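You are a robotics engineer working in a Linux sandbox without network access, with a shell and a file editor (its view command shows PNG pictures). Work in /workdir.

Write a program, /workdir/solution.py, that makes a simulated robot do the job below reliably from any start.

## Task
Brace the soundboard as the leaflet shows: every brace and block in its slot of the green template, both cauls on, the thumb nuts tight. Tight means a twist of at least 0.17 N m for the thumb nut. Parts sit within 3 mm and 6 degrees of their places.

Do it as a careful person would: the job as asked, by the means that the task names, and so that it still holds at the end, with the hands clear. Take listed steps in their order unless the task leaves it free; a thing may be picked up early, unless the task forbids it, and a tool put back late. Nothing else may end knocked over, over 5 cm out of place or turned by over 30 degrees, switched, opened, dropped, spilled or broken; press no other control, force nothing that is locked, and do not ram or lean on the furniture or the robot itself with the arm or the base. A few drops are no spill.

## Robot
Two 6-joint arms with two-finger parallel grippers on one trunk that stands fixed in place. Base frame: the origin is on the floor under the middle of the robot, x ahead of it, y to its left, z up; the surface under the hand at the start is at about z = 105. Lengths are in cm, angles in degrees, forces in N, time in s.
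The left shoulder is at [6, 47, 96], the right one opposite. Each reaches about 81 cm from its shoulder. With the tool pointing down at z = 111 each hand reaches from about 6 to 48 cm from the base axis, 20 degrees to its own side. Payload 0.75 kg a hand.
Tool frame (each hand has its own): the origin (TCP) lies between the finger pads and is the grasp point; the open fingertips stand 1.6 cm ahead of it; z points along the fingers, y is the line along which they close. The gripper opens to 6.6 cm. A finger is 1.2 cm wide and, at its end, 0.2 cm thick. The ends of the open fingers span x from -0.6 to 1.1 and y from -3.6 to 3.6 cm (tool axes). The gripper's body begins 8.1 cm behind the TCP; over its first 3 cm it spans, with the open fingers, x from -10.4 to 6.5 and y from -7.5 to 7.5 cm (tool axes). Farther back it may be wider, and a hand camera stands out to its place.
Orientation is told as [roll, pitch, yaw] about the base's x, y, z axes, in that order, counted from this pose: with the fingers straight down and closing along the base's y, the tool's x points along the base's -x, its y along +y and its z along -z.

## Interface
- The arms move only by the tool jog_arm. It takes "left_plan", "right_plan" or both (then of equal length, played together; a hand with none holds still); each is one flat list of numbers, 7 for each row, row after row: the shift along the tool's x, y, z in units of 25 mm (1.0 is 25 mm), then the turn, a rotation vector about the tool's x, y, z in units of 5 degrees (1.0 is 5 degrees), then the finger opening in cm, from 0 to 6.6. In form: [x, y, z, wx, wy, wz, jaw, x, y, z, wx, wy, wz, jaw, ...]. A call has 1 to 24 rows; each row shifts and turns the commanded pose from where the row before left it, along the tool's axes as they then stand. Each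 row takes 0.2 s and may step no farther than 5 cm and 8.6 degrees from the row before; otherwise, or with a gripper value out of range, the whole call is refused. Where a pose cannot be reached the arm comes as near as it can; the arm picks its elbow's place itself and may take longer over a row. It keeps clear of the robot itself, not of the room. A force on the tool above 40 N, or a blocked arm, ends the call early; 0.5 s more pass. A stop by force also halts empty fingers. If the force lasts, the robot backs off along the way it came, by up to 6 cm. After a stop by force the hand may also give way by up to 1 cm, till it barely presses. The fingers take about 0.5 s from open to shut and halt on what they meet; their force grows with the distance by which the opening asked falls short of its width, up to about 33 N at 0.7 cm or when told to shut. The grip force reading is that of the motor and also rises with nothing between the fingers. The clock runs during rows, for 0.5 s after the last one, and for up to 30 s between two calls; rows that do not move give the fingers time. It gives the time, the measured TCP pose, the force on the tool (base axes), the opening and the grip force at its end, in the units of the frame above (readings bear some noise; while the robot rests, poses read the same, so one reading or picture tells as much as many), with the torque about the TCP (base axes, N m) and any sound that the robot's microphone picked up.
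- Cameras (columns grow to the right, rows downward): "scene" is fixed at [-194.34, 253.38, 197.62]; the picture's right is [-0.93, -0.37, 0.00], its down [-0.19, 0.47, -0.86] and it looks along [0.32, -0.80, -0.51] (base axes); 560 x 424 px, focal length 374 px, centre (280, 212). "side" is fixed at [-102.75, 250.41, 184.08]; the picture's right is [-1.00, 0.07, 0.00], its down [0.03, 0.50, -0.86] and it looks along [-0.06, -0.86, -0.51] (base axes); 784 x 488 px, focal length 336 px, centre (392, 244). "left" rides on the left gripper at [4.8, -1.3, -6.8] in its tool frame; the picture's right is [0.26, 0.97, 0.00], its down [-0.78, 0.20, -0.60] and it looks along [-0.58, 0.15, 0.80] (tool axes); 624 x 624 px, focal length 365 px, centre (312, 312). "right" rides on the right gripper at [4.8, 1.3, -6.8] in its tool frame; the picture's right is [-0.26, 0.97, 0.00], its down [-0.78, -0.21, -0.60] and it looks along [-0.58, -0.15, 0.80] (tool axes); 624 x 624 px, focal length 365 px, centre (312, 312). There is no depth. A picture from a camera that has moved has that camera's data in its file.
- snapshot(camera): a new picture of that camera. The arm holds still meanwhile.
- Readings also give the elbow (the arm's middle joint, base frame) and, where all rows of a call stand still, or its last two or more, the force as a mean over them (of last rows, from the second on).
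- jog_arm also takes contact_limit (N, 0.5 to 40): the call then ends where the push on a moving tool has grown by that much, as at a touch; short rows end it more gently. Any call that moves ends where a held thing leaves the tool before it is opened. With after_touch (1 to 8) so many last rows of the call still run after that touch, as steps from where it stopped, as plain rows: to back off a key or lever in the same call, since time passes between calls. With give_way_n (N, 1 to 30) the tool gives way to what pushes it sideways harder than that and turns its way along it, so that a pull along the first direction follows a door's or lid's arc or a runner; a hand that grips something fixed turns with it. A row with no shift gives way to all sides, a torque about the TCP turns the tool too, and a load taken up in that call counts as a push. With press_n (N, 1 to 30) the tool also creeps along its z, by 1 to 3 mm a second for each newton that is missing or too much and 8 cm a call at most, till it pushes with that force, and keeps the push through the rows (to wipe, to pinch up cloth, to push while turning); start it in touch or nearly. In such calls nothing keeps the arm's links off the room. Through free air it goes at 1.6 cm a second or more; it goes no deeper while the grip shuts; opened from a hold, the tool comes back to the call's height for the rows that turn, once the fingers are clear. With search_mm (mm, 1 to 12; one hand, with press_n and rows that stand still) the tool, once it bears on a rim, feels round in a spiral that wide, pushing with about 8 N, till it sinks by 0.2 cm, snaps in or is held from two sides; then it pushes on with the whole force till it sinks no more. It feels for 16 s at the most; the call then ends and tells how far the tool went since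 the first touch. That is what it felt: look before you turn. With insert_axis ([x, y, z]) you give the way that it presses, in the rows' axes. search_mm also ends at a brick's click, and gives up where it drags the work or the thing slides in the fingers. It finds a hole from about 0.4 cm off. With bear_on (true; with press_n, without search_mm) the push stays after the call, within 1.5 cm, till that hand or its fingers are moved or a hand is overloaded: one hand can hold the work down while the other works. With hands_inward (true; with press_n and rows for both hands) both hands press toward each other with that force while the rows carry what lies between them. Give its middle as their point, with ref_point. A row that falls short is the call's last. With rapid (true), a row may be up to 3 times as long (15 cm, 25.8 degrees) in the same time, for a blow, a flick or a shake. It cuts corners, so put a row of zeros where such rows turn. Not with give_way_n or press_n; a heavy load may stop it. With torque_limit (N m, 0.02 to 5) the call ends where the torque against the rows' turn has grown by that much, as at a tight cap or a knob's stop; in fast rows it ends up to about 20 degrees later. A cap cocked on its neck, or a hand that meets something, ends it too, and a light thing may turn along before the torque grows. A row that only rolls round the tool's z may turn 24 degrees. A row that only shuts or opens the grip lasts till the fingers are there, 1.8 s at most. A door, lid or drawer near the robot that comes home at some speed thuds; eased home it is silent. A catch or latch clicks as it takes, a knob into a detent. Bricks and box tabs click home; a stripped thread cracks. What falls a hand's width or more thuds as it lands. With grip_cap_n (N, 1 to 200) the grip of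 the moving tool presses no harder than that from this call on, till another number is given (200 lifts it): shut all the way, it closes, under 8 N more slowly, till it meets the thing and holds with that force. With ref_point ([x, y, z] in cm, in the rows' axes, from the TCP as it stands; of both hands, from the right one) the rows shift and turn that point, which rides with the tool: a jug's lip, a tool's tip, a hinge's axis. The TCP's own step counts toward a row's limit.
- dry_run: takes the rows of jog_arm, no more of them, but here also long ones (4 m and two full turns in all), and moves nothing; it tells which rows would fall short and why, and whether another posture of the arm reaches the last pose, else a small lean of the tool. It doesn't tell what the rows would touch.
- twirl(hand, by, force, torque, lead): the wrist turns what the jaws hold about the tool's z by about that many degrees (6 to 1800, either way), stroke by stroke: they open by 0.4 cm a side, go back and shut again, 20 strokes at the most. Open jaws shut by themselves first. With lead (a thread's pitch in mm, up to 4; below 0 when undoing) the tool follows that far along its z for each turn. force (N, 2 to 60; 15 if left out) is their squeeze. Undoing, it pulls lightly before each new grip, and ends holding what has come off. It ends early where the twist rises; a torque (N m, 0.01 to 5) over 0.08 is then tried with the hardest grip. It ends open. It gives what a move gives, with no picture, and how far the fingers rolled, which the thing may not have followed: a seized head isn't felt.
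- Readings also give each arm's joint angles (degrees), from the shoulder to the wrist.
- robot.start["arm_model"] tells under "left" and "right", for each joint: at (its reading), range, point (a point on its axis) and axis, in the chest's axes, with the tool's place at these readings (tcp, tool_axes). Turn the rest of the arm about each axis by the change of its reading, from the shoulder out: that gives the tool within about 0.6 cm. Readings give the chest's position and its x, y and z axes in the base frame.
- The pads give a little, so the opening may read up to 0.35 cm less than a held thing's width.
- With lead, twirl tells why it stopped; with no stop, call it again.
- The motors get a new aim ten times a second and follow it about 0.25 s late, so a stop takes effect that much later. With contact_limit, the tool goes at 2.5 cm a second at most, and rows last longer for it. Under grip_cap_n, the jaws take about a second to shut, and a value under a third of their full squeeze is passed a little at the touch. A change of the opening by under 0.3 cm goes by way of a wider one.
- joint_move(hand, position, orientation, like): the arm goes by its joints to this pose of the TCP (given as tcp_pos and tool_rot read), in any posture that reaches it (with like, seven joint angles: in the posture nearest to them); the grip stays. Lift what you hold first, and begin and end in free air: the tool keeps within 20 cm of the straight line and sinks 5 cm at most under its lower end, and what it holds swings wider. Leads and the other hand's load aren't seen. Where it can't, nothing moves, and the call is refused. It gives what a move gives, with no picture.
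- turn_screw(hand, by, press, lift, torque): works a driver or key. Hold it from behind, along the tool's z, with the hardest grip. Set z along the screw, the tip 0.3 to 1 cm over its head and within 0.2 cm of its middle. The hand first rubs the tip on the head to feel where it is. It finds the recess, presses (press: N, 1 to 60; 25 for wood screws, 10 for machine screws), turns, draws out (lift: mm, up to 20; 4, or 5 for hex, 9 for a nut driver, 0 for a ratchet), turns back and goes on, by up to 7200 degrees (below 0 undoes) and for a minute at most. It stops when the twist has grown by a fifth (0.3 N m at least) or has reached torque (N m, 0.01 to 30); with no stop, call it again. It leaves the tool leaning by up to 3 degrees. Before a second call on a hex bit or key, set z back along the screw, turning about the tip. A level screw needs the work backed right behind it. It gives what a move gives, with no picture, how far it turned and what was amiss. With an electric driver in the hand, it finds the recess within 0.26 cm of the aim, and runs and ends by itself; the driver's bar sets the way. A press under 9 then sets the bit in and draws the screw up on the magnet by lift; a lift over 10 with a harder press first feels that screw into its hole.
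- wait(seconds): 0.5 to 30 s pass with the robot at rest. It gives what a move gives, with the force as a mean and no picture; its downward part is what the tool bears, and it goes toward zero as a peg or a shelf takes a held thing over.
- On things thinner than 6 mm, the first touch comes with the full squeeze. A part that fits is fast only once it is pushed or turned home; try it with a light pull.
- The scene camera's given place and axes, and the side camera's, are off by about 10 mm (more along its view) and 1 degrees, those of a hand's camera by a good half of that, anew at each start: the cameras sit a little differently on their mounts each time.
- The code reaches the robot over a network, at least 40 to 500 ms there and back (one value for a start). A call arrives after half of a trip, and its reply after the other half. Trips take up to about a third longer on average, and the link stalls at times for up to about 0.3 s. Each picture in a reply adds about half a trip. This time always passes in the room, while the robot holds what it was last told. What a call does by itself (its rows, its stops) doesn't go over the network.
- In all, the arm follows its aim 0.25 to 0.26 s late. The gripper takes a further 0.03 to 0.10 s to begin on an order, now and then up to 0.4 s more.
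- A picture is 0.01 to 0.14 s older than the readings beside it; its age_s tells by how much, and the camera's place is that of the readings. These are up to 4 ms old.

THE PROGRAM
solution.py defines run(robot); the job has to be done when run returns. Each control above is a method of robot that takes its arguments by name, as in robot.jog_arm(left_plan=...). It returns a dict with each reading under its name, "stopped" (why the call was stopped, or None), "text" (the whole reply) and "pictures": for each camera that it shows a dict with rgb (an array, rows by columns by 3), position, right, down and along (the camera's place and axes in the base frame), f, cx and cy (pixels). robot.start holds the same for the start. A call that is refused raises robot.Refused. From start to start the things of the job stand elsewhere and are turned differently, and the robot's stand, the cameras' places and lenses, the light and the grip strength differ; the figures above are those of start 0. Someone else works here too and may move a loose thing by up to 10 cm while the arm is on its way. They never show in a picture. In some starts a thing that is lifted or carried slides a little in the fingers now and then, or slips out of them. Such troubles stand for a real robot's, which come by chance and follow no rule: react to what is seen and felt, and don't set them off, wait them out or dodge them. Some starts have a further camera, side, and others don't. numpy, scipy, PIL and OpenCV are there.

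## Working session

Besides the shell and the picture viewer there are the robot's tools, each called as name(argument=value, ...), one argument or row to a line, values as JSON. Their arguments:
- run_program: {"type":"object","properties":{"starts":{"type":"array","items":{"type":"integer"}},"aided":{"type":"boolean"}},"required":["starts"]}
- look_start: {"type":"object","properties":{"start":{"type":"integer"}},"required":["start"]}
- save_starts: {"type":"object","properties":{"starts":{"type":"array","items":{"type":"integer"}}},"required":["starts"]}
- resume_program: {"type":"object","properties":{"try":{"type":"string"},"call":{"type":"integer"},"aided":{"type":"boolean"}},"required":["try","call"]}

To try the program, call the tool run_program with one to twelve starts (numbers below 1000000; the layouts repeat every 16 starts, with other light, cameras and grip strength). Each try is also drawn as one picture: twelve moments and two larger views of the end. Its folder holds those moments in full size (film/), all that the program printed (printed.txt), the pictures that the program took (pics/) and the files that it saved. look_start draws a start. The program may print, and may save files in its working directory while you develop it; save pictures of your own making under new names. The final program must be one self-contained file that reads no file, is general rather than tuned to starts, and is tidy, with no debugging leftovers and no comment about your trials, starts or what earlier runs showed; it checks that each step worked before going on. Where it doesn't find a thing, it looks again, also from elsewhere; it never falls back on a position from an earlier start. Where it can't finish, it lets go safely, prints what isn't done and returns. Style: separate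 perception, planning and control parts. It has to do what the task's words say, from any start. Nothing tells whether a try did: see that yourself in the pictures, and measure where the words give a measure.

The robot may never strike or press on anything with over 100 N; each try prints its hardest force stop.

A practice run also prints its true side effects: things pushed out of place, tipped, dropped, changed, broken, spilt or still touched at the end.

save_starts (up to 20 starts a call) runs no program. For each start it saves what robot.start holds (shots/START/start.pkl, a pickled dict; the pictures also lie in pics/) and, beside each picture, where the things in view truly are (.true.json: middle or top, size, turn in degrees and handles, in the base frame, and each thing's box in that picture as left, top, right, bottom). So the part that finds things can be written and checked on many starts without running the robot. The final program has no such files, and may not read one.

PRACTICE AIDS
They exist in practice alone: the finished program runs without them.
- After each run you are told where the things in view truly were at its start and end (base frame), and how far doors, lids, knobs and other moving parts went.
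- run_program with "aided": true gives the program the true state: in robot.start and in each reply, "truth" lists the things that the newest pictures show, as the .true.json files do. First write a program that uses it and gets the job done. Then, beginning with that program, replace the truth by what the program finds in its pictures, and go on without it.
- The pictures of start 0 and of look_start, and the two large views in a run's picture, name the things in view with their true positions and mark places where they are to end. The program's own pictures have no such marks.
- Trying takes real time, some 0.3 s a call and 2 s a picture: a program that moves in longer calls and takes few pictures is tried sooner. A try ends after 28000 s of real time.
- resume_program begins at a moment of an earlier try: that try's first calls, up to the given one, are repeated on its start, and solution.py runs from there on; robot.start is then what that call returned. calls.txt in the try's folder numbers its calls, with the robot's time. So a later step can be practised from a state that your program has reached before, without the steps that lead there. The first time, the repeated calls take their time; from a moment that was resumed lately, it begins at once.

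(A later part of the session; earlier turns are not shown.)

```bash
cd /workdir; cat src/f_control.py src/g_rig.py
```

```text
# ======================================================================================
# Control: moving an arm whose joints sag and stick
# ======================================================================================

STIFFNESS = np.radians([43.0, 265, 227, 10.4, 37, 10.4])     # of the joints, in N m for a degree


class Setback(Exception):
    """A step didn't work; the caller looks again and retries."""


class Lost(Setback):
    """A part isn't where it was thought to be."""

    def __init__(self, part):
        super().__init__(f"the {part.kind.name} isn't where it was")
        self.part = part


def read_pose(position, angles):
    roll, pitch, yaw = angles
    return pose(position, rot(2, yaw) @ rot(1, pitch) @ rot(0, roll) @ TOOL_DOWN)


def pose_angles(t):
    return Rotation.from_matrix(t[:3, :3] @ TOOL_DOWN).as_euler("xyz", degrees=True).tolist()


def refined_joints(side, joints, tool):
    """The coarse joint readings, corrected to give the finely read pose."""
    weight = np.array([1 / 0.01] * 3 + [1 / 0.06] * 3)
    slope = jacobian(side, joints) * weight[:, None]
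    miss = difference(forward(side, joints), tool) * weight
    return joints + np.linalg.solve(slope.T @ slope + np.eye(6) / 0.3 ** 2, slope.T @ miss)


class Arm:
    """One arm, moved through true tool poses.

    A joint rests behind its command by an amount that depends on the way it last turned; each command is led by that.
    """

    def __init__(self, robot, side, calibration):
        self.robot, self.side, self.calibration = robot, side, calibration
        self.read(robot.start)
        self.command = forward(side, self.joints)
        self.command_known = False
        self.aim = self.joints
        self.rising = np.zeros(6, bool)
        self.trim = np.zeros(6)
        self.jaw = 6.6
        self.stopped = None

    def read(self, reply):
        def value(name):
            return np.array(reply[f"{self.side}_{name}"])

        self.joints = refined_joints(self.side, np.delete(value("joint angles"), 2), read_pose(value("tcp_pos"), value("tool_rot")))
        self.gap, self.force, self.torque = float(value("finger_gap")), value("force"), value("wrist_torque")
        self.stopped = reply.get("stopped")

    @property
    def tool(self):
        return self.calibration.tool(self.side, self.joints)

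    def lag(self, joints):
        """By how much each joint comes to rest above its command."""
        _, wrist, tool = arm_chain(self.side, joints)
        outward = (wrist - shoulder(self.side)) * (1, 1, 0)
        reach, overhang = np.linalg.norm(outward), unit(outward) @ tool[:3, 2]
        rising = np.array([-0.17, 0.3, 0.02 + 0.5 * overhang, -0.13, -0.22, -0.17])
        falling = np.array([0.1, 0.3 + 0.034 * reach, 0.82 + 0.75 * overhang, 0.17, 0.12, 0.13])
        return np.where(self.rising, rising, falling) + self.trim

    def strain(self, joints, force):
        """How far the joints' commands must lie beyond their places for the fingertips to push with this force."""
        force = force @ self.calibration.tool(self.side, joints)[:3, :3]
        work = np.r_[force, np.radians(np.cross((PAD_X, 0, TIP_Z), force))] @ jacobian(self.side, joints)
        return np.degrees(work / 100) / STIFFNESS

    def follow(self, tools, jaw=None, jaw_first=False, in_touch=False, pushes=None, **options):
        """Moves through the poses, one to a row, pushing with a force for each. Tells whether it got to the end."""
        self.jaw = self.jaw if jaw is None else jaw
        self.aim = self.aim if in_touch else self.joints
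        commands = [self.command] if jaw_first else []
        for n, joints in enumerate(self.calibration.joints_for(self.side, np.array(tools))[0]):
            if pushes is not None:
                joints = joints + self.strain(joints, pushes[n])
            change = joints - self.aim
            self.rising = np.where(np.abs(change) > 0.01, change > 0, self.rising)
            self.aim = joints
            commands.append(forward(self.side, np.clip(joints - self.lag(joints), JOINT_LOW + 1, JOINT_HIGH - (1, 0.3, 1, 1, 2, 1))))
        return self.send(commands, **options)

    def send(self, commands, **options):
        """Plays the commanded poses, in as many calls as it takes."""
        commands = list(commands)
        while commands:
            rows = []
            while commands and len(rows) < 24:
                steps = straight(self.command, commands[0], 4.9, 25.0 if options.get("rapid") else 8.5)
                step = difference(self.command, steps[0])
                rows.append([*(step[:3] / 2.5), *(step[3:] / 5), self.jaw])
                self.command = steps[0]
                commands = commands[len(steps) == 1:]
            reply = self.robot.jog_arm(**{f"{self.side}_plan": np.ravel(rows).tolist()}, **options)
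            self.read(reply)
            if self.stopped or "out of reach" in reply["text"]:
                self.aim, self.command, self.command_known = self.joints, forward(self.side, self.joints), False
            if self.stopped:
                return False
        return True

    def set_jaw(self, jaw, **options):
        self.jaw = jaw
        return self.send([self.command], **options)

    def anchor(self):
        """Makes the commanded pose known again. The hand has to be in free air."""
        astray = np.abs(self.joints - self.lag(self.joints) - backward(self.side, self.command)[0]) > (1, 2.2, 1.8, 1, 1, 1)
        if astray.any() or not self.command_known:
            command = forward(self.side, self.joints - self.lag(self.joints))
            try:
                self.read(self.robot.joint_move(hand=self.side, position=command[:3, 3].tolist(),
                                                orientation=pose_angles(command), like=np.insert(self.joints, 2, 0).tolist()))
                self.command, self.command_known = command, True
            except self.robot.Refused:
                self.command_known = False

    def relax(self, down=0.0):
        """Takes all push but so much downward out of the command, so that the hand stays put when it lets go."""
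        leads = []
        for rising in (True, False):
            self.rising = np.full(6, rising)
            leads.append(self.lag(self.joints))
        self.aim = self.joints
        return self.send([forward(self.side, self.joints - np.mean(leads, axis=0) + self.strain(self.joints, -down * UP))])

    def learn_lag(self, share):
        self.trim += share * np.clip(self.joints - self.aim, -0.5, 0.5)

    def settle(self, tool, within=0.15, tries=3):
        """Corrects the pose, in free air, till the TCP is that near."""
        for _ in range(tries):
            miss = difference(self.tool, tool)
            if np.linalg.norm(miss[:3]) < within and np.linalg.norm(miss[3:]) < 4 * within:
                break
            self.learn_lag(0.5)
            self.follow([tool])

    def snapshot(self):
        picture = self.robot.snapshot(camera=self.side)["pictures"][self.side]
        axes = Rotation.from_matrix(np.array([picture["right"], picture["down"], picture["along"]]).T).as_matrix()
        tool = pose(np.array(picture["position"]), axes) @ inverse(camera_mount(self.side))
        self.joints = refined_joints(self.side, self.joints, tool)
        return View(self.side, picture, self.joints, self.gap)


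# ======================================================================================
# Skills: looking, travelling, picking up and setting down
# ======================================================================================

@dataclass
class Load:
    """A part in a hand, and its pose in the tool's frame."""
    part: Part
    grasp: Grasp
    hold: np.ndarray
    refuge: np.ndarray      # a pose at which this hand can set it down again
    felt: bool = False      # whether a touch has shown how far it stands out of the fingers


def rest_pose(side):
    return tool_pose((30, 40 * SIGN[side], 112), 0, -10)


class Rig:
    """Both arms and what they know of the scene."""

    def __init__(self, robot):
        self.scene = Scene()
        self.calibration = self.scene.calibration
        self.arms = {side: Arm(robot, side, self.calibration) for side in SIDES}
        self.loads = dict.fromkeys(SIDES)

    def other_arm(self, side):
        return arm_solids(self.calibration, other(side), self.arms[other(side)].joints)

    def travel(self, side, goal, jaw=None):
        """Takes the tool, and what it holds, to a pose by a clear route."""
        arm, load = self.arms[side], self.loads[side]
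        points = np.vstack([finger_skin(arm.gap)[::3], finger_skin(arm.gap if jaw is None else jaw)[::3], BODY_SKIN]
                           + ([carry(load.hold, PART_SKIN[load.part.kind])] if load else []))
        relief = self.scene.relief(load and load.part)
        route = plan_route(self.calibration, side, arm.tool, goal, points, relief, self.other_arm(side))
        if route is None and not self.at_rest(other(side)):
            self.rest(other(side))
            route = plan_route(self.calibration, side, arm.tool, goal, points, relief, self.other_arm(side))
        if route is None:
            raise Setback("no clear way")
        if not arm.follow(route + [goal], jaw):
            raise Setback(arm.stopped)
        arm.anchor()

    def at_rest(self, side):
        return np.linalg.norm(self.arms[side].tool[:3, 3] - rest_pose(side)[:3, 3]) < 4

    def rest(self, side):
        if not self.at_rest(side):
            self.travel(side, rest_pose(side))

    def look(self, side):
        """Takes a picture and learns from it where the board is."""
        view, load = self.arms[side].snapshot(), self.loads[side]
        self.scene.locate(view)
        if load:
            load.part.pose = view.tool @ load.hold
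        self.scene.learn_board(view, self.other_arm(side))
        return view

    def glide(self, side, goal):
        """A move high above everything, for when the scene isn't known yet."""
        arm = self.arms[side]
        goal = within_reach(self.calibration, side, goal)
        start, end = (self.calibration.joints_for(side, t)[0] for t in (arm.tool, goal))
        count = len(straight(arm.tool, goal)) + 1
        way = self.calibration.tool(side, np.linspace(start, end, count + 1)[1:])
        heights = np.linspace(arm.tool[2, 3], goal[2, 3], count + 1)[1:]
        arm.follow(list(within_reach(self.calibration, side, shifted(way, UP * (heights - way[:, 2, 3])[:, None]))) + [goal], 6.6)

    def find_board(self):
        """Finds the board, and learns from it and from the fingers where both hands truly are. Gives the pictures."""
        scene = self.scene
        for side in SIDES:
            arm = self.arms[side]
            self.glide(side, shifted(arm.tool, UP * max(1, 113 - arm.tool[2, 3])))
            arm.anchor()
        views = []
        for side in SIDES:
            s = SIGN[side]
            self.glide(other(side), rest_pose(other(side)))
            places = [(38, 14, -30, -10), (44, 8, -50, 5), (34, 24, -20, -5), (30, 4, -15, 0), (48, 20, -60, 10), (28, 30, -45, 10)]
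            for x, y, yaw, lean in places:
                self.glide(side, tool_pose((x, s * y, 112), s * yaw, lean))
                view = self.arms[side].snapshot()
                scene.locate(view)
                scene.learn_tint(view)
                scene.learn_fingers(view)
                scene.learn_board(view)
                views.append(view)
                if scene.counts[side, "board"] >= 2:
                    break
            else:
                raise Setback("the board isn't to be seen")
            for x, y, z, yaw, lean in ((-9, 8, 97, -75, 20), (-8, 12, 98, 15, -10)):
                self.glide(side, scene.board @ tool_pose((x, s * y, z), s * yaw, lean))
                self.look(side)
            self.glide(side, shifted(self.arms[side].tool, (-8, 8 * s, 112 - self.arms[side].tool[2, 3])))
        return views

    def use(self, side):
        """Gets the other arm out of the way."""
        self.rest(other(side))
        return self.arms[side]

    def survey(self, turn=0.0):
        """Looks over both halves of the bench."""
        for side in SIDES[::-1]:
            s = SIGN[side]
            self.use(side)
            for x, y, z, lean in ((-17, 27, 112, -10), (-17, 39, 112, -10), (-17, 50, 112, -10), (-2, 44, 110, 0)):
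                goal = self.scene.home @ tool_pose((x, s * y, z), turn, lean)
                self.travel(side, within_reach(self.calibration, side, goal), 6.6)
                view = self.look(side)
                self.scene.learn_tint(view)
                self.scene.learn_parts(view)

    def nearer_side(self, point):
        return "left" if point[1] > 0 else "right"

    def look_at(self, side, points, near, distance, slant=15.0, sides=()):
        """Brings the open hand to where it sees the points, and takes a picture."""
        arm = self.use(side)
        near = arm.tool if near is None else near
        for goal in plan_looks(self.scene, side, points, near, distance, self.scene.relief(), self.other_arm(side), slant, sides)[:4]:
            try:
                self.travel(side, goal, 6.6)
            except Setback:
                if arm.stopped:
                    raise
                continue
            return self.look(side)
        raise Setback("no place to look from")

    def look_around(self, point, radius, distance, slant=15.0):
        """Notes the loose parts round a point of the bench."""
        ring = point + cylinder(radius, 0, 1, facets=8).corners[::2]
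        self.scene.learn_parts(self.look_at(self.nearer_side(point), ring, None, distance, slant))

    def complete_survey(self):
        """Looks more closely at what may have been mistaken or is still unexplained, as long as parts are missing."""
        for part in self.scene.surplus():
            if part in self.scene.surplus():
                self.look_around(part.pose[:3, 3], part.kind.size[0] / 2 + 2, max(20, 1.3 * part.kind.size[0]))
        visited = []
        while self.scene.missing() and len(visited) < 10:
            patches = [p for p in self.scene.unexplained() if all(np.linalg.norm(p.mean(axis=0) - v) > 4 for v in visited)]
            if not patches:
                break
            middle = patches[0].mean(axis=0)
            visited.append(middle)
            axes = np.linalg.svd(patches[0] - middle, full_matrices=False)[2][:2]
            extents = np.clip(np.abs((patches[0] - middle) @ axes.T).max(axis=0) * 1.4 + 3, 5, 18)
            say('closer', [k.name for k in self.scene.missing()], f6(middle), f6(extents))
            ring = middle + (rot(2, np.arange(0, 360, 30))[:, :2, 0] * extents) @ axes
            self.scene.learn_parts(self.look_at(self.nearer_side(middle), ring, None, 18 + 1.3 * extents[0]))

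    def search(self, point):
        """Looks for missing parts: round a point first, then wherever the bench is unexplained, then all over it."""
        self.scene.glimpses = []
        for radius, distance, slant in ((13, 32, 10), (16, 42, 30)):
            if self.scene.missing():
                self.look_around(point, radius, distance, slant)
        self.complete_survey()
        if self.scene.missing():
            self.scene.bare[:] = 0
            self.survey(15.0)
            self.complete_survey()

    def inspect(self, side, part, near, sides=()):
        """Measures a loose part from close by."""
        length = part.kind.size[0]
        points = carry(part.pose, part.kind.solid.corners * (1 + 1.5 / length, 1, 1))
        view = self.look_at(side, points, near, max(20, 1.15 * length), 35 if sides else 15, sides)
        if part.on_bench and part in self.scene.learn_parts(view):
            return
        if part not in self.scene.parts or (not self.scene.track(view, part) and part.on_bench):
            raise Lost(part)

    def sight_board_anew(self, side):
        """Measures where the board is, after it may have been moved."""
        for distance, slant in ((30, 15), (24, 35), (40, 25), (45, 10)):
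            before = self.scene.counts[side, "board"]
            view = self.look_at(side, carry(self.scene.board, TEMPLATE_RIM[::20] * 0.8 + TEMPLATE_Z * UP), None, distance, slant)
            if self.scene.counts[side, "board"] > before:
                return
            self.scene.loosen_board(3.0, 6.0, spot_board(view) if distance > 30 else None)
            if self.scene.learn_board(view, self.other_arm(side)):
                return
        raise Setback("the board isn't to be seen")
```

```bash
cd /workdir; cat src/e_planning.py
```

```text
# ======================================================================================
# Planning: grasps, viewpoints and routes
# ======================================================================================

HAND_SOLIDS = [box((-3.3, 3.6), (-7.5, 7.5), (-13, -8.1)), box((3.0, 6.5), (-3.3, 3.3), (-10.5, -6.6)),
               box((-10.4, -3), (-4, 4), (-14, -8.1)), box((-4, 4), (-4, 4), (-24, -13))]
LEAST_SPARE, WORKING_SPARE, STROKE_SPARE = 0.8, 1.1, 1.6
GOOD_STROKE = 11        # poses, 5 degrees apart
CARRY_COST = 3.0
NUT_GAP, NUT_OPENING = 2.38, 4.0
ARM_STIFFNESS = 7.0     # upward, in N for a cm
MARGIN_LOW, MARGIN_HIGH = np.array([5, 5, 3, 5, 5, 10]), np.array([5, 0.5, 5, 5, 4, 10])
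WEDGE_SKIN = np.vstack([skin(FINGER_WEDGE, 0.45), skin(FINGER_ROOT, 1.5)])
BODY_SKIN = np.vstack([skin(s, 1.8) for s in HAND_SOLIDS])


def finger_skin(gap):
    return np.vstack([(WEDGE_SKIN + (0, gap / 2, 0)) * (1, s, 1) for s in (1, -1)])


def in_range(joints):
    return ((joints > JOINT_LOW + MARGIN_LOW) & (joints < JOINT_HIGH - MARGIN_HIGH)).all(axis=-1)


def spare_reach(calibration, side, tools):
    """How much farther the wrist could reach at these poses; below zero where they are out of range."""
    joints, spare = calibration.joints_for(side, tools)
    return np.where(in_range(joints), spare, -1.0)


def hand_is_clear(relief, tool, gaps, margin=0.1):
    """Whether the fingers, at each of these openings, and the hand's body touch nothing."""
    return (all(relief.headroom(carry(tool, finger_skin(gap)), relief.close) > margin for gap in gaps)
            and relief.headroom(carry(tool, BODY_SKIN), relief.wide) > 0.3)


@dataclass(eq=False)
class Grasp:
    """The tool's pose in the part's frame before and after the fingers shut, and the part's width between them.

    The two differ where the hand comes in aslant, to reach farther, and the fingers turn the part square.
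    """
    tool: np.ndarray
    held: np.ndarray
    width: float
    opening: float
    slant: float
    cost: float


def pinch(point, yaw, lean, roll=0.0):
    """The tool pose that puts the middle of the fingertips on a point."""
    tool = pose(rotation=rot(2, yaw) @ rot(0, roll)) @ tool_pose((0, 0, 0), 0, lean)
    return shifted(tool, np.asarray(point) - carry(tool, (PAD_X, 0, TIP_Z)))


def nut_pinch(yaw, lean):
    return pose(rotation=rot(2, yaw)) @ pinch((0, 0, 1.05), 0, lean) @ pose((0, 0, 0.5))


def grasps_of(kind):
    length, width, height = kind.size
    if kind is NUT:
        return [Grasp(nut_pinch(yaw, lean), nut_pinch(yaw, lean), width, width + 1.2, 0, (lean / 30) ** 2)
                for yaw in range(0, 360, 15) for lean in range(0, 61, 5)]
    rolls = {"brace": (0, -12, 12, -22, 22, -30, 30, -36, 36), "block": (0, -12, 12, -22, 22), "caul": (0,)}[kind.family]
    if kind.family == "block":
        spots = [(0, foot, yaw) for foot in (1.1, 2.6, 4.4) for yaw in (0, 90, 180, 270)]
        spots += [(u, 4.4, yaw) for u, yaw in ((-1.2, 0), (1.2, 180))]
    else:
        offsets = [u for u in np.arange(-9, 9.1, 1.5) if abs(u) <= 0.3 * length - 1 or not u]
        spots = [(u, 0.4 if kind is CAUL else 0.68, yaw) for u in offsets for yaw in (0, 180)
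                 if not kind.notch or abs(u - kind.notch) > 1.9]
    first_touch = kind.notch if kind is UPPER_CROSS else 0
    grasps = []
    slants = [(roll, 0) for roll in rolls] + [(0, twist) for twist in (-12, 12, -22, 22) if kind.family == "block"]
    for (u, foot, yaw), lean, (roll, twist) in itertools.product(spots, range(-25, 76, 5), slants):
        if lean > 55 + 4 * foot or (roll and (lean < 0 or lean % 10 or np.hypot(lean, roll) > 56)) or (twist and lean < 45):
            continue
        span = length if yaw % 180 else width
        point = (u, 0, foot + 0.49 * abs(np.sin(np.radians(lean))) + 0.004 * abs(roll))
        cost = ((lean / (30 if lean > 0 else 15)) ** 2 + ((u - first_touch) / 4) ** 2 + 0.7 * bool(yaw % 180) + 0.4 * foot
                + (2 + ((roll + twist) / 15) ** 2) * bool(roll + twist))
        opening = min(span + 1.2 + 0.07 * abs(twist), 6.6)
        grasps.append(Grasp(pinch(point, yaw + twist, lean, roll), pinch(point, yaw, lean), span, opening, roll + twist, cost))
    return grasps


GRASPS = {kind: grasps_of(kind) for kind in KINDS}
COLLAR_GRASPS = [Grasp(pinch((0, 0, 0.9), yaw, lean), None, 1.5, 3.2, 0, (lean / 30) ** 2)
                 for yaw in range(-90, 91, 15) for lean in range(0, 46, 5)]


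def ways_to_lie(number):
    """The poses, in the board's frame, in which a part is right in this place."""
    kind, place = PLACES[number]
    return place @ pose(rotation=rot(2, np.arange(0, 360, 360 if kind.notch else 15 if kind is NUT else 180)))


def posture_costs(calibration, side, tools):
    """How awkward it is to work at these poses; infinite where they are out of reach."""
    joints, spare = calibration.joints_for(side, tools)
    costs = 2.0 / np.maximum(spare, 0.1) + (joints[..., 5] / 150) ** 4 + (joints[..., 3] / 70) ** 2
    return np.where((spare > WORKING_SPARE) & in_range(joints), costs, np.inf)


def places_on_bench(scene, relief, kind):
    """Free places on the bench where a part can be set down to be taken anew."""
    low, high = scene.bench_limits()
    places = np.array(list(itertools.product(np.arange(low[0] + 6, 16, 6), np.arange(low[1] + 8, high[1] - 6, 6), [TABLE_Z],
                                             range(0, 360 if kind.notch else 180, 30))))
    poses = scene.home @ pose(places[:, :3], rot(2, places[:, 3]))
    points = carry_all(poses, PART_SKIN[kind])
    free = (relief.wide[grid_cells(points)].max(axis=1) < TABLE_Z + 0.1) & (scene.bare[grid_cells(points)].mean(axis=1) > 0.8)
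    return poses[free & (carry_all(inverse(scene.home), points)[..., :2] > low + 3).all(axis=(1, 2))]


def places_on_template(scene, relief, kind):
    """Free places on the template, which both arms reach, where a part stands firmly."""
    places = np.array(list(itertools.product(np.arange(-12, 12.1, 1.5), np.arange(-18, 18.1, 1.5), [TEMPLATE_Z],
                                             range(0, 360 if kind.notch else 180, 15))))
    local = pose(places[:, :3], rot(2, places[:, 3]))
    length, width, _ = kind.size
    feet = np.array([[(x * length * along, y * (width / 2 + out), 0) for along in np.linspace(0.2, 0.45, 6) for out in (-0.15, 0.2)]
                     for x, y in itertools.product((1, -1), repeat=2)])
    green = on_green(carry_all(local[:, None], feet)).reshape(len(local), 4, 6, 2).all(axis=3)
    poses = scene.board @ local[(green.mean(axis=2) > 0.4).all(axis=1)]
    poses = poses[relief.snug[grid_cells(carry_all(poses, PART_SKIN[kind]))].max(axis=1, initial=0) < TEMPLATE_Z + 0.1]
    return poses[np.random.default_rng(0).permutation(len(poses))[:200]]


@dataclass
class Carry:
    """One arm takes a part with this grasp and sets it down at this pose."""
    side: str
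    grasp: Grasp
    goal: np.ndarray


def plan_carries(scene, part, goals, shunned=()):
    """The easiest series of up to three carries that brings a part to one of the goals, and its cost.

    The shunned grasps, pairs of side and grasp, are avoided for the first carry.
    """
    relief = scene.relief(part)
    direct = search_carries(scene, relief, part, goals, np.zeros((0, 4, 4)), shunned)
    if direct[1] < 2 * CARRY_COST + 2:
        return direct
    rests = np.concatenate([places_on_bench(scene, relief, part.kind), places_on_template(scene, relief, part.kind)])
    return min(direct, search_carries(scene, relief, part, goals, rests, shunned), key=lambda plan: plan[1])


def search_carries(scene, relief, part, goals, rests, shunned):
    grasps = GRASPS[part.kind]
    nodes = np.concatenate([[part.pose], goals, rests])
    first_rest = 1 + len(goals)
    square = np.flatnonzero([not g.slant for g in grasps])
    tools, helds, own = (np.array([getattr(g, name) for g in grasps]) for name in ("tool", "held", "cost"))
    shapes, shape_of = np.unique(helds.round(6), axis=0, return_inverse=True)
    put = np.array([posture_costs(scene.calibration, side, nodes[:, None] @ shapes)[:, shape_of.ravel()] for side in SIDES])
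    take = np.full_like(put, np.inf)
    take[:, first_rest:, square] = put[:, first_rest:, square]
    take[:, 0] = [posture_costs(scene.calibration, side, part.pose @ tools) for side in SIDES]
    take += own + CARRY_COST
    put[:, 0] = np.inf
    put[:, 1:first_rest] += np.where([bool(g.slant) for g in grasps], np.inf, 0)
    for side, grasp in shunned:
        take[SIDES.index(side), 0, grasps.index(grasp)] += 3
    checked = set()
    for _ in range(300):
        cost, path = cheapest_path(take, put, first_rest)
        if path is None:
            break
        blocked = False
        for s, g, start, end in path:
            for table, node, tool in ((take, start, grasps[g].tool), (put, end, grasps[g].held)):
                if (id(table), node, g) not in checked:
                    checked.add((id(table), node, g))
                    if not hand_is_clear(relief, nodes[node] @ tool, (grasps[g].width + 0.4, grasps[g].opening)):
                        table[:, node, g], blocked = np.inf, True
        if not blocked:
            return [Carry(SIDES[s], grasps[g], nodes[end]) for s, g, _, end in path], cost
    return None, np.inf


def cheapest_path(take, put, first_rest):
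    """From node 0 to a goal, given the costs (side, node, grasp) of taking and putting. Steps are (side, grasp, from, to)."""
    reached = np.r_[0.0, np.full(take.shape[1] - 1, np.inf)]
    layers, best = [], (np.inf, None)
    for _ in range(3):
        holding = take + reached[:, None]
        origin = holding.argmin(axis=1)
        total = put + holding.min(axis=1)[:, None]
        total = np.moveaxis(total, 1, 0).reshape(len(reached), -1)
        layers.append((origin, total.argmin(axis=1)))
        reached = total.min(axis=1)
        node = 1 + reached[1:first_rest].argmin()
        if reached[node] < best[0]:
            best = reached[node], []
            for origin, choice in layers[::-1]:
                s, g = divmod(choice[node], take.shape[2])
                best[1].insert(0, (s, g, origin[s, g], node))
                node = origin[s, g]
        if best[0] < (len(layers) + 1) * (CARRY_COST + 0.5):
            break
    return best


def touch_way(top):
    """Poses and pushes, in a place's frame, that set a part down there from that height."""
    heights = np.r_[np.linspace(top, -0.1, 4), np.full(3, -0.1)]
    return pose(heights[:, None] * UP), np.array([0, 0, 0, 0, 1.5, 3.5, 3.5])[:, None] * -UP


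def tap_way(start, end):
    """Poses and pushes, in a place's frame, that lift a part, move it along from start to end and tap it down there."""
    heights = np.array([0.4, 0.8, 0.8, 0.5, 0.25, 0.05, -0.1, -0.1, -0.1])
    poses = pose(np.c_[np.r_[start, start, np.full(7, end)], np.zeros(9), heights])
    return poses, np.array([0, 0, 0, 0, 0, 0, 1.5, 2.5, 2.5])[:, None] * -UP


def slide_way(start, end):
    """Poses and pushes that move a part slowly from point to point, barely bearing on what is under it."""
    return pose(np.linspace(start, end, 6)), np.full((6, 1), 0.5) * -UP


def sway_way(ledge, top, along, across, twist, sink):
    """Poses and pushes that lower a part onto a ledge, swaying it along, across and round so that it finds its way in.

    They begin that far over the ledge. From the depth of sink on, the part is pushed instead of being aimed lower.
    """
    depth = np.r_[np.arange(-top, 0.4, 0.0225), 0.55, 0.6, 0.6]
    rows = np.arange(1, len(depth) + 1)[:, None]
    swing = np.sin(2 * np.pi * rows / (9, 4, 6.5)) * np.clip((len(depth) - 2 - rows) / 4, 0, 1)
    down = ARM_STIFFNESS * np.maximum(depth - sink, 0)
    poses = pose(np.c_[swing[:, :2] * (along, across), ledge - np.minimum(depth, sink)], rot(2, twist * swing[:, 2]))
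    return poses, np.c_[0.4 * np.minimum(down, 2)[:, None] * swing[:, :2], -down]


def circling_way(height, down, sideways, twist):
    """Poses and pushes that press a part down while pushing it round in circles, which eases it past friction."""
    beat = 2 * np.pi * np.arange(1, 17) / 8
    size = np.r_[0.3, 0.7, np.ones(11), 0.6, 0, 0]
    poses = pose(UP * height, rot(2, twist * size * np.cos(beat)))
    return poses, np.c_[sideways * size * np.cos(beat), sideways * size * np.sin(beat), np.full(16, -down)]


def plan_stroke(calibration, relief, side, seat, shift):
    """The widest clockwise sweep by which a hand can turn a nut once its seat is shifted so: tool poses, 5 degrees apart."""
    outward = seat + shift - shoulder(side)
    yaws = np.degrees(np.arctan2(outward[1], outward[0])) + np.arange(140, -141, -5)
    best = np.zeros((0, 4, 4))
    for lean in range(0, 56, 5):
        tools = shifted(nut_pinch(yaws, lean), seat)
        joints, spare = calibration.joints_for(side, shifted(tools, shift + 0.5 * UP))
        good = (spare > STROKE_SPARE) & in_range(joints) & (joints[:, 4] > 22)
        good[good] = [hand_is_clear(relief, tool, (2.5, NUT_OPENING), 0.05) for tool in tools[good]]
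        edges = np.flatnonzero(np.diff(np.r_[0, good, 0]))
        for first, last in zip(edges[::2], edges[1::2]):
            if last - first > 1.1 * len(best):
                best = tools[first:last]
    return best


def plan_handle(scene, shift):
    """The arm, the handle (board's frame), the grasp and the upward force that best slide the board so.

    The handle is a caul, before that a cross brace, and at first a stud's collar.
    A board that has turned is pushed off its middle, which turns it back.
    """
    placed = [p for p in scene.parts if p.placed]
    parts = [p for p in placed if p.kind is CAUL] or [p for p in placed if p.kind.notch]
    handles = [(inverse(scene.board) @ p.pose, p, [g for g in GRASPS[p.kind] if not g.slant]) for p in parts]
    handles += [(flat_pose(x, y, BOARD_Z, 0), None, COLLAR_GRASPS) for x, y in STUDS if not parts]
    askew = np.radians(yaw_of(inverse(scene.home) @ scene.board))
    righting = -askew * (FOOT_X ** 2 + FOOT_Y ** 2) / max(np.linalg.norm(shift), 8)
    options = []
    for (handle, part, grasps), side in itertools.product(handles, SIDES):
        relief, tools = scene.relief(part), scene.board @ handle @ np.array([g.tool for g in grasps])
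        lever = np.cross(tools[:, :3, 3] - scene.board[:3, 3], unit(shift))[:, 2]
        rock = 1.5 * unit((tools[:, :3, 3] - shoulder(side)) * (1, 1, 0))
        costs = sum(posture_costs(scene.calibration, side, shifted(tools, share * shift + rock)) for share in (0, 1.05))
        costs += np.abs(lever - righting) / 2 + [g.cost for g in grasps]
        if part is None:
            costs[np.abs(tools[:, :3, 1] @ unit(shift)) < 0.8] = np.inf
        clear = (n for n in np.argsort(costs)[:40]
                 if np.isfinite(costs[n]) and hand_is_clear(relief, tools[n], (grasps[n].width + 0.8, grasps[n].opening)))
        lift = -2.0 if part and part.kind.notch else 3.0
        options += [(costs[n], side, handle, grasps[n], lift) for n in itertools.islice(clear, 1)]
    return min(options, key=lambda option: option[0])[1:] if options else None


def best_stroke(scene, nut, board):
    """The arm that turns a nut by the widest stroke, with the board at this pose, and that stroke."""
    seat = PLACES[nut][1][:3, 3]
    shift = board[:3, 3] - scene.board[:3, 3]
    relief = scene.relief(next((p for p in scene.parts if p.slot == nut), None))
    strokes = {side: plan_stroke(scene.calibration, relief, side, carry(scene.board, seat), shift) for side in SIDES}
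    return max(strokes.items(), key=lambda item: len(item[1]))


def ease_at(scene, number, board):
    """How well an arm can work at a place with the board at this pose; from 1 up, well enough."""
    kind = PLACES[number][0]
    if kind is NUT:
        return len(best_stroke(scene, number, board)[1]) / GOOD_STROKE
    tools = board @ ways_to_lie(number)[:, None] @ np.array([g.held for g in GRASPS[kind] if not g.slant and tilt_of(g.held) > 129])
    return max(spare_reach(scene.calibration, side, tools).max() for side in SIDES) / (WORKING_SPARE + 0.3)


def plan_berth(scene, number):
    """The point to which the board has to be slid sideways for an arm to work at a place; None if it can stay."""
    best = ease_at(scene, number, scene.board), None
    if best[0] >= 1:
        return None
    low, high = scene.bench_limits()
    berths = []
    for distance in np.r_[-60:0:3, 3:61:3]:
        board = shifted(scene.board, distance * scene.home[:3, 1])
        sideways = carry(inverse(scene.home) @ board, BOARD_SOLID.corners)[:, 1]
        if sideways.min() > low[1] + 3 and sideways.max() < high[1] - 1:
            berths.append((abs(distance) + 12 * len(scene.obstacles(board[:3, 3])), board))
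    for _, board in sorted(berths, key=lambda berth: berth[0]):
        best = max(best, (ease_at(scene, number, board), board[:3, 3]), key=lambda option: option[0])
        if best[0] > 1.2:
            break
    return best[1]


def arm_solids(calibration, side, joints):
    """An arm's hand and links, coarsely."""
    tool = calibration.tool(side, joints)
    elbow, wrist, _ = arm_chain(side, joints)
    cube = box((-4.5, 4.5), (-4.5, 4.5), (-4.5, 4.5)).corners
    return ([s.moved(tool) for s in HAND_SOLIDS + [box((-2, 3.6), (-6, 6), (-8.1, 1.6))]]
            + [Solid(np.vstack([cube + a, cube + b])) for a, b in ((elbow, wrist), (shoulder(side), elbow))])


def within_reach(calibration, side, tools):
    """The poses, each drawn in towards the shoulder and kept within the joints' ranges."""
    tools = np.array(tools)
    for _ in range(4):
        lack = np.maximum(LEAST_SPARE + 0.3 - calibration.joints_for(side, tools)[1], 0)
        inward = unit((shoulder(side) - tools[..., :3, 3] + HAND * tools[..., :3, 2]) * (1, 1, 0))
        tools = shifted(tools, inward * lack[..., None])
    return calibration.tool(side, np.clip(calibration.joints_for(side, tools)[0], JOINT_LOW + MARGIN_LOW + 0.1, JOINT_HIGH - MARGIN_HIGH - 0.1))


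def straight(a, b, shift=3.0, angle=6.0):
    """Poses along the straight way from a to b, without a."""
    step = difference(a, b)
    count = int(max(1, np.ceil(np.linalg.norm(step[:3]) / shift), np.ceil(np.linalg.norm(step[3:]) / angle)))
    return blend(a, b, np.arange(1, count + 1) / count)


def plan_route(calibration, side, start, goal, points, relief, others):
    """Poses that take the tool up, across as low as is safe, and down to the goal; None if no way is clear.

    The points (tool axes) are those of the hand and of what it holds.
    """
    for lift in (0, 2, 4, 6, 9, 13, 18, 24):
        level = min(start[2, 3], goal[2, 3]) + lift
        ends = [shifted(t, UP * max(0, level - t[2, 3])) for t in (start, goal)]
        ends = [e if e[2, 3] == t[2, 3] else within_reach(calibration, side, e) for e, t in zip(ends, (start, goal))]
        joints = [calibration.joints_for(side, t)[0] for t in ends]
        share = np.linspace(0, 1, 61)
        across = calibration.tool(side, joints[0] + share[:, None] * (joints[1] - joints[0]))
        floor = ends[0][2, 3] + share * (ends[1][2, 3] - ends[0][2, 3])
        across[1:-1] = within_reach(calibration, side, shifted(across, UP * (floor - across[:, 2, 3])[:, None]))[1:-1]
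        swept = carry_all(across, points)
        if relief.headroom(swept, relief.roomy).min() < 1.2 or spare_reach(calibration, side, across[1:]).min() < 0:
            continue
        if any(solid.clearance(swept[::3, ::4]).min() < 2.0 for solid in others):
            continue
        steps = difference(across[:-1], across[1:])
        effort = np.maximum(np.linalg.norm(steps[:, :3], axis=1) / 3.6, np.linalg.norm(steps[:, 3:], axis=1) / 6.8)
        effort = np.concatenate([[0], np.cumsum(effort)])
        picks = np.searchsorted(effort, np.linspace(0, effort[-1] - 1e-9, int(effort[-1]) + 2)[1:])
        rise = list(straight(start, ends[0])) if ends[0][2, 3] > start[2, 3] else []
        fall = list(straight(ends[1], goal)) if ends[1][2, 3] > goal[2, 3] else []
        return rise + list(across[np.unique(np.r_[picks, 60])]) + fall
    return None


def plan_looks(scene, side, points, near, distance, relief, others, slant=0.0, sides=()):
    """Tool poses from which the open hand's camera shows the points well, the best first.

    Wanted are a pose close to the given one, about that distance, a view about that far from the vertical,
    and, where directions are given, a view from well to one of those sides.
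    """
    calibration = scene.calibration
    mount = calibration.mount(side)
    eye, middle = mount[:3, 3], points.mean(axis=0)
    heading = yaw_of(near @ pose(rotation=TOOL_DOWN))
    options = np.array(list(itertools.product(range(-90, 91, 15), range(-20, 41, 10), (8, 20, 32), (1, 1.3, 1.7, 2.2, 3))))
    yaw, lean, ahead, farther = options.T
    aim = unit(np.c_[-np.sin(np.radians(ahead)), -eye[1] / 12 + 0 * ahead, np.cos(np.radians(ahead))])
    tools = tool_pose(middle, heading + yaw, lean)
    tools = tools @ pose(-eye - aim * (distance * farther)[:, None])
    cameras = tools @ mount
    local = carry_all(inverse(cameras), points)
    seen = (np.abs(local[..., :2]) < 0.8 * local[..., 2:]).all(axis=-1)
    in_tool = carry_all(inverse(tools), points)
    for finger in finger_solids(6.6) + finger_solids(6.6, FINGER_ROOT):
        seen &= ~finger.hides(eye, in_tool, 0.4)
    travel = difference(near, tools)
    steepness = np.degrees(np.arccos(unit(cameras[:, :3, 3] - middle)[:, 2]))
    costs = (12 * (1 - seen.mean(axis=1)) + 2 * np.log(farther) + ((steepness - slant) / 40) ** 2
             + np.linalg.norm(travel[:, :3], axis=1) / 40 + np.linalg.norm(travel[:, 3:], axis=1) / 60)
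    if len(sides):
        costs += 10 * np.maximum(0.55 - (unit(cameras[:, :3, 3] - middle) @ np.transpose(sides)).max(axis=1), 0)
    costs[spare_reach(calibration, side, tools) < LEAST_SPARE + 0.3] = np.inf
    hand = np.vstack([BODY_SKIN, finger_skin(6.6)[::5]])
    blockers = [s for s in scene.solids() + others + [BOARD_SOLID.moved(scene.board)] if s.clearance(points).min() > 0.05]
    ranked = []
    for n in np.argsort(costs)[:120]:
        swept = carry(tools[n], hand)
        if np.isinf(costs[n]) or len(ranked) == 12:
            break
        if relief.headroom(swept, relief.wide) > 1.5 and all(s.clearance(swept).min() > 3 for s in others):
            hidden = np.any([s.hides(cameras[n, :3, 3], points) for s in blockers], axis=0).mean() if blockers else 0
            ranked.append((costs[n] + 10 * hidden, n))
    return [tools[n] for _, n in sorted(ranked)]
```

```bash
cd /workdir; cat src/d_scene.py
```

```text
# --- What is where ---------------------------------------------------------------------------------

HALF_TURN = flat_pose(0, 0, 0, 180)
LEAFLET_X = 17.8
TEMPLATE_RIM = np.c_[template_outline()[0], np.zeros(len(template_outline()[0]))]
STRAY_RING = cylinder(11, 0, 1, facets=12).corners[::2]
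GRID, GRID_ORIGIN, GRID_SHAPE = 0.2, np.array([0.0, -90.0]), (600, 900)


def grid_cells(points):
    """Row and column of points in the maps of the bench."""
    cells = ((points[..., :2] - GRID_ORIGIN) / GRID).astype(int)
    return np.clip(cells[..., 0], 0, GRID_SHAPE[0] - 1), np.clip(cells[..., 1], 0, GRID_SHAPE[1] - 1)


def paint(grid, points, value):
    """Sets the cells within the hull of the points."""
    corners = np.round(((points[:, 1::-1] - GRID_ORIGIN[::-1]) / GRID - 0.5) * 8).astype(np.int32)
    cv2.fillConvexPoly(grid, cv2.convexHull(corners), float(value), shift=3)


def grown(grid, margin):
    return cv2.dilate(grid, cv2.getStructuringElement(cv2.MORPH_ELLIPSE, (2 * round(margin / GRID) + 1,) * 2))


class Scene:
    """All that the pictures have shown so far."""

    def __init__(self):
        self.calibration = Calibration()
        self.home, self.at_home = None, True
        self.counts = dict.fromkeys(itertools.product(SIDES, ("board", "fingers")), 0)
        self.parts, self.glimpses = [], []
        self.tint_samples = {side: np.zeros((0, 3)) for side in SIDES}
        self.bare = np.zeros(GRID_SHAPE, np.uint8)

    @property
    def board(self):
        return self.calibration.board()

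    def locate(self, view):
        view.locate(self.calibration.camera(view.side, view.joints), self.calibration.mount(view.side))

    def solids(self, without=None):
        return [p.solid for p in self.parts if p is not without]

    def studs(self):
        return [s.moved(self.board) for s in STUD_SOLIDS]

    def learn_fingers(self, view):
        sighting = sight_fingers(view, self.calibration.mount(view.side), not self.counts[view.side, "fingers"])
        if sighting:
            self.counts[view.side, "fingers"] += 1
            self.calibration.add(sighting)
            self.locate(view)
        return bool(sighting)

    def learn_board(self, view, solids=()):
        """Uses the template's edges, where the picture shows them, to refine the calibration."""
        calibration = self.calibration
        if self.home is None:
            guess = spot_board(view)
            if guess is None:
                return False
            calibration.board_guess = guess
        solids, filled = self.solids() + list(solids), [p.slot for p in self.parts if p.placed]
        for slack in ((0, 0), (1.5, 3.0)):
            doubt = calibration.camera_doubt(view.side, view.joints, *slack)
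            rough = np.sqrt(np.diag(doubt)).max() > 0.5
            sighting = sight_board(view, self.board, solids, filled, np.linalg.inv(doubt), rough)
            if sighting:
                break
        say('  board', sighting and f6(difference(inverse(self.board) @ view.camera, sighting.camera)), sighting and 'rough' * int(rough))
        if not sighting:
            return False
        if not self.at_home and calibration.is_surprising(sighting):
            say('  SURPRISE')
            self.loosen_board(1.0, 2.0)
        self.counts[view.side, "board"] += 1
        before = self.board
        calibration.add(sighting)
        self.board_moved(before)
        self.locate(view)
        return True

    def board_moved(self, before):
        """Takes along what lies on the board."""
        self.home = self.board if self.home is None or self.at_home else self.home
        for part in self.parts:
            if part.pose[2, 3] > BOARD_Z - 0.5:
                part.pose = self.board @ inverse(before) @ part.pose

    def loosen_board(self, shift, angle, guess=None):
        before, self.at_home = self.board, False
        self.calibration.loosen_board(shift, angle, guess)
        self.board_moved(before)

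    def learn_tint(self, view):
        self.tint_samples[view.side] = np.vstack([self.tint_samples[view.side], bench_samples(view)[::3]])

    def colouring(self, view):
        return Colouring(view, bench_tint(self.tint_samples[view.side]), [BOARD_SOLID.moved(self.board)])

    def learn_parts(self, view):
        """Notes the loose parts in a picture, and forgets those that are gone. Gives the ones seen."""
        colouring = self.colouring(view)
        self.mark_bare(view, colouring.bare)
        for part in [p for p in self.parts if p.on_bench]:
            area = view.silhouette(part.solid) & ~colouring.hidden
            if view.sees(part.solid.corners).mean() > 0.4 and area.sum() > 60 and colouring.bare[area].mean() > 0.8:
                self.parts.remove(part)
        parts, glimpses = spot_parts(colouring)
        self.glimpses += glimpses
        return [self.merge(found) for found in parts if found.distance < 62]

    def track(self, view, part):
        """Refines the pose of a part that is known to a few millimetres. Tells whether the picture shows it there."""
        kind, others = part.kind, self.solids(part)
        span = min(6.0, np.degrees(0.8 / kind.size[0]))
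        freedoms = FLAT[:2] if kind is NUT else FLAT
        found = search_part(kind, part.pose, view, freedoms, (0.4, 0.4, span)[:len(freedoms)], others)
        fit = fit_part(kind, found, [view], others, freedoms, (0.15, 0.3, 0, 0, 0, span))
        say('  track', fit and (f6(difference(part.pose, fit.pose)[[0, 1, 5]]), f6(fit.errors[[0, 1, 5]]), '%.2f' % fit.agreement))
        if not fit or fit.agreement < 0.45:
            return False
        part.pose = nudged(part.pose, believed_step(kind, part.pose, fit, view))
        return True

    def track_nut(self, view, nut):
        """Refines the place of a nut on its stud; along the line of sight it is kept near its height."""
        found = search_part(NUT, nut.pose, view, (0, 1, 2), (0.5, 0.5, 0.4))
        fit = fit_part(NUT, found, [view], (), (0, 1, 2), (0.3,) * 6)
        say('  tracknut', fit and (f6(fit.pose[:3, 3] - nut.pose[:3, 3]), '%.2f' % fit.agreement))
        if not fit or fit.agreement < 0.45:
            return False
        step, sight = fit.pose[:3, 3] - nut.pose[:3, 3], unit(fit.pose[:3, 3] - view.camera[:3, 3])
        weighted = sight * (1, 1, 4)
        nut.pose = shifted(nut.pose, step - sight * (weighted @ step) / (weighted @ sight))
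        return True

    def misfit_in_place(self, views, part):
        """How far from home the pictures show a placed part's worst end; infinite where they don't show it well."""
        kind, length, sunk = part.kind, part.kind.size[0], part.slot < len(SLOTS)
        others = self.solids(part) + self.studs() * (kind is not NUT)
        swing, play = np.degrees(1 / length), 0.04 if kind.family != "caul" else 0.08
        found = search_part(kind, part.pose, views[0], (0, 2, 4), (0.2, 0.5, 0.4 * swing), others, sunk)
        fit = fit_part(kind, found, views, others, range(6), (0.15, play, 0.3, 0.7, 0.6 * swing, 2 * play * swing), sunk=sunk)
        if not fit:
            return np.inf
        step = np.abs(difference(part.pose, fit.pose))
        rise, doubt = (x[2] + x[4] / swing / 2 for x in (step, fit.errors))
        say('  inplace', len(views), f6(difference(part.pose, fit.pose)), 'rise %.2f doubt %.2f a %.2f' % (rise, doubt, fit.agreement))
        return max(rise, step[:2].max() - 0.15) if fit.agreement > 0.55 and doubt < 0.3 else np.inf

    def merge(self, found):
        """Enters a part that a picture shows, as a new one or as a better measure of a known one. Gives the entry."""
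        touched = [p for p in self.parts if p.on_bench and (p.overlaps(found) or np.linalg.norm(p.centre - found.centre) < 1.4)]
        for part in touched:
            piece = part.kind.size[0] > found.kind.size[0] and part.solid.clearance(found.core).max() < 0.3
            if piece and found.distance > 0.8 * part.distance:
                return None
        twin = next((p for p in touched if np.linalg.norm(p.centre - found.centre) < 1.4), None)
        self.parts = [p for p in self.parts if p is twin or p not in touched] + [found] * (twin is None)
        if twin is None:
            return found
        same = twin.kind is found.kind
        if same:
            if twin.pose[:3, 0] @ found.pose[:3, 0] < 0:
                found.pose, found.notch_votes = found.pose @ HALF_TURN, -found.notch_votes
            twin.notch_votes += found.notch_votes
        if found.distance < max(twin.distance, 30):
            twin.kind, twin.pose, twin.distance = found.kind, found.pose, found.distance
            twin.notch_votes = twin.notch_votes if same else found.notch_votes
        return twin

    def mark_bare(self, view, bare):
        rows, columns = np.mgrid[2:GRID_SHAPE[0]:5, 2:GRID_SHAPE[1]:5]
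        ground = np.dstack([GRID_ORIGIN[0] + GRID * (rows + 0.5), GRID_ORIGIN[1] + GRID * (columns + 0.5), rows * 0 + TABLE_Z])
        pixels = view.project(ground)
        seen = view.in_frame(pixels) & (np.linalg.norm(ground - view.camera[:3, 3], axis=2) < 65)
        seen &= sample(cv2.erode(bare.astype(np.uint8), np.ones((5, 5))), pixels) > 0
        self.bare |= cv2.resize(seen.astype(np.uint8), GRID_SHAPE[::-1], interpolation=cv2.INTER_NEAREST)

    def bench_limits(self):
        """The least and greatest x and y of the bench, in the frame that the board had at first."""
        cells = np.argwhere(cv2.erode(self.bare, np.ones((11, 11)))[::5, ::5])
        if len(cells) < 500:
            return np.array([-20.0, -60.0]), np.array([36.0, 60.0])
        points = carry(inverse(self.home), np.c_[GRID_ORIGIN + 5 * GRID * cells, np.zeros(len(cells))])[:, :2]
        return np.percentile(points, 0.2, axis=0) - 1, np.percentile(points, 99.8, axis=0) + 1

    def unexplained(self):
        """Patches of the bench that no known thing covers: first where something was glimpsed, then where nothing was seen."""
        low, high = self.bench_limits()
        bench = np.zeros(GRID_SHAPE, np.float32)
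        paint(bench, carry(self.home, box((low[0], high[0] - 2), (low[1], high[1]), (0, 1)).corners), 1)
        free = (bench > 0) & (self.relief().wide < TABLE_Z + 0.1)
        glimpses = [g for g in self.glimpses if free[grid_cells(g)].mean() > 0.6 and self.bare[grid_cells(g)].mean() < 0.7]
        unknown = free & (self.bare == 0) & (cv2.erode(bench, np.ones((21, 21))) > 0)
        count, labels = cv2.connectedComponents(cv2.morphologyEx(unknown.astype(np.uint8), cv2.MORPH_OPEN, np.ones((5, 5))))
        patches = sorted((np.argwhere(labels == n) for n in range(1, count)), key=len, reverse=True)
        return (sorted(glimpses, key=lambda g: -np.ptp(g, axis=0).max())
                + [np.c_[GRID_ORIGIN + GRID * cells, np.full(len(cells), TABLE_Z)] for cells in patches])

    def in_the_way(self, goal, points):
        """Which sets of points (..., n, 3) the board would come too near, were it slid to this point."""
        here = BOARD_SOLID.moved(self.board)
        swept = Solid(np.vstack([here.corners, here.corners + goal - self.board[:3, 3]]))
        return swept.clearance(points).min(axis=-1) < np.minimum(2.2, here.clearance(points).min(axis=-1) - 0.4)

    def obstacles(self, goal):
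        return [p for p in self.parts if p.on_bench and self.in_the_way(goal, carry(p.pose, PART_SKIN[p.kind]))]

    def missing(self):
        """The kinds of which fewer are known than the job needs."""
        return [kind for kind in KINDS if sum(p.kind is kind for p in self.parts) < kind.count]

    def surplus(self):
        """The loose parts of kinds of which too many are known, those seen least well first."""
        parts = [p for p in self.parts if p.on_bench and sum(q.kind is p.kind for q in self.parts) > p.kind.count]
        return sorted(parts, key=lambda p: -p.distance)

    def relief(self, without=None):
        """The height of everything on and round the bench."""
        low, high = self.bench_limits()
        fixed = [(box((-60, 60), (low[1] - 40, low[1] - 1), (0, 1)).corners, 106),
                 (box((-60, 60), (high[1] + 12, high[1] + 40), (0, 1)).corners, 106),
                 (box((high[0] + 1, 70), (-99, 99), (0, 1)).corners, 200)]
        fixed += [(box((LEAFLET_X + 0.3 * (z - TABLE_Z), 38), (-22, 21), (0, 1)).corners, z + 1) for z in range(80, 107)]
        tops = [(carry(self.home, corners), z) for corners, z in fixed]
        tops += [(carry(self.board, BOARD_SOLID.corners), BOARD_Z), (carry(self.board, TEMPLATE_RIM), TEMPLATE_Z)]
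        tops += [(s.corners, s.corners[:, 2].max()) for s in self.solids(without) + self.studs()]
        heights, strays = np.full((2, *GRID_SHAPE), TABLE_Z, np.float32)
        for corners, z in sorted(tops, key=lambda top: top[1]):
            paint(heights, corners, z)
        for part in sorted((p for p in self.parts if p is not without and p.on_bench), key=lambda p: p.kind.size[2]):
            paint(strays, (part.solid.corners[:, None] + STRAY_RING).reshape(-1, 3), part.solid.corners[:, 2].max())
        return Relief(heights, strays)


class Relief:
    """A height map, widened by three margins and also by how far loose things may have been moved."""

    def __init__(self, heights, strays):
        self.close, self.snug, self.wide = (grown(heights, margin) for margin in (0.2, 0.6, 1.2))
        self.roomy = np.maximum(self.wide, strays)

    def headroom(self, points, level):
        """The least height of a set of points (..., n, 3) above one of the maps."""
        return (points[..., 2] - level[grid_cells(points)]).min(axis=-1)
```

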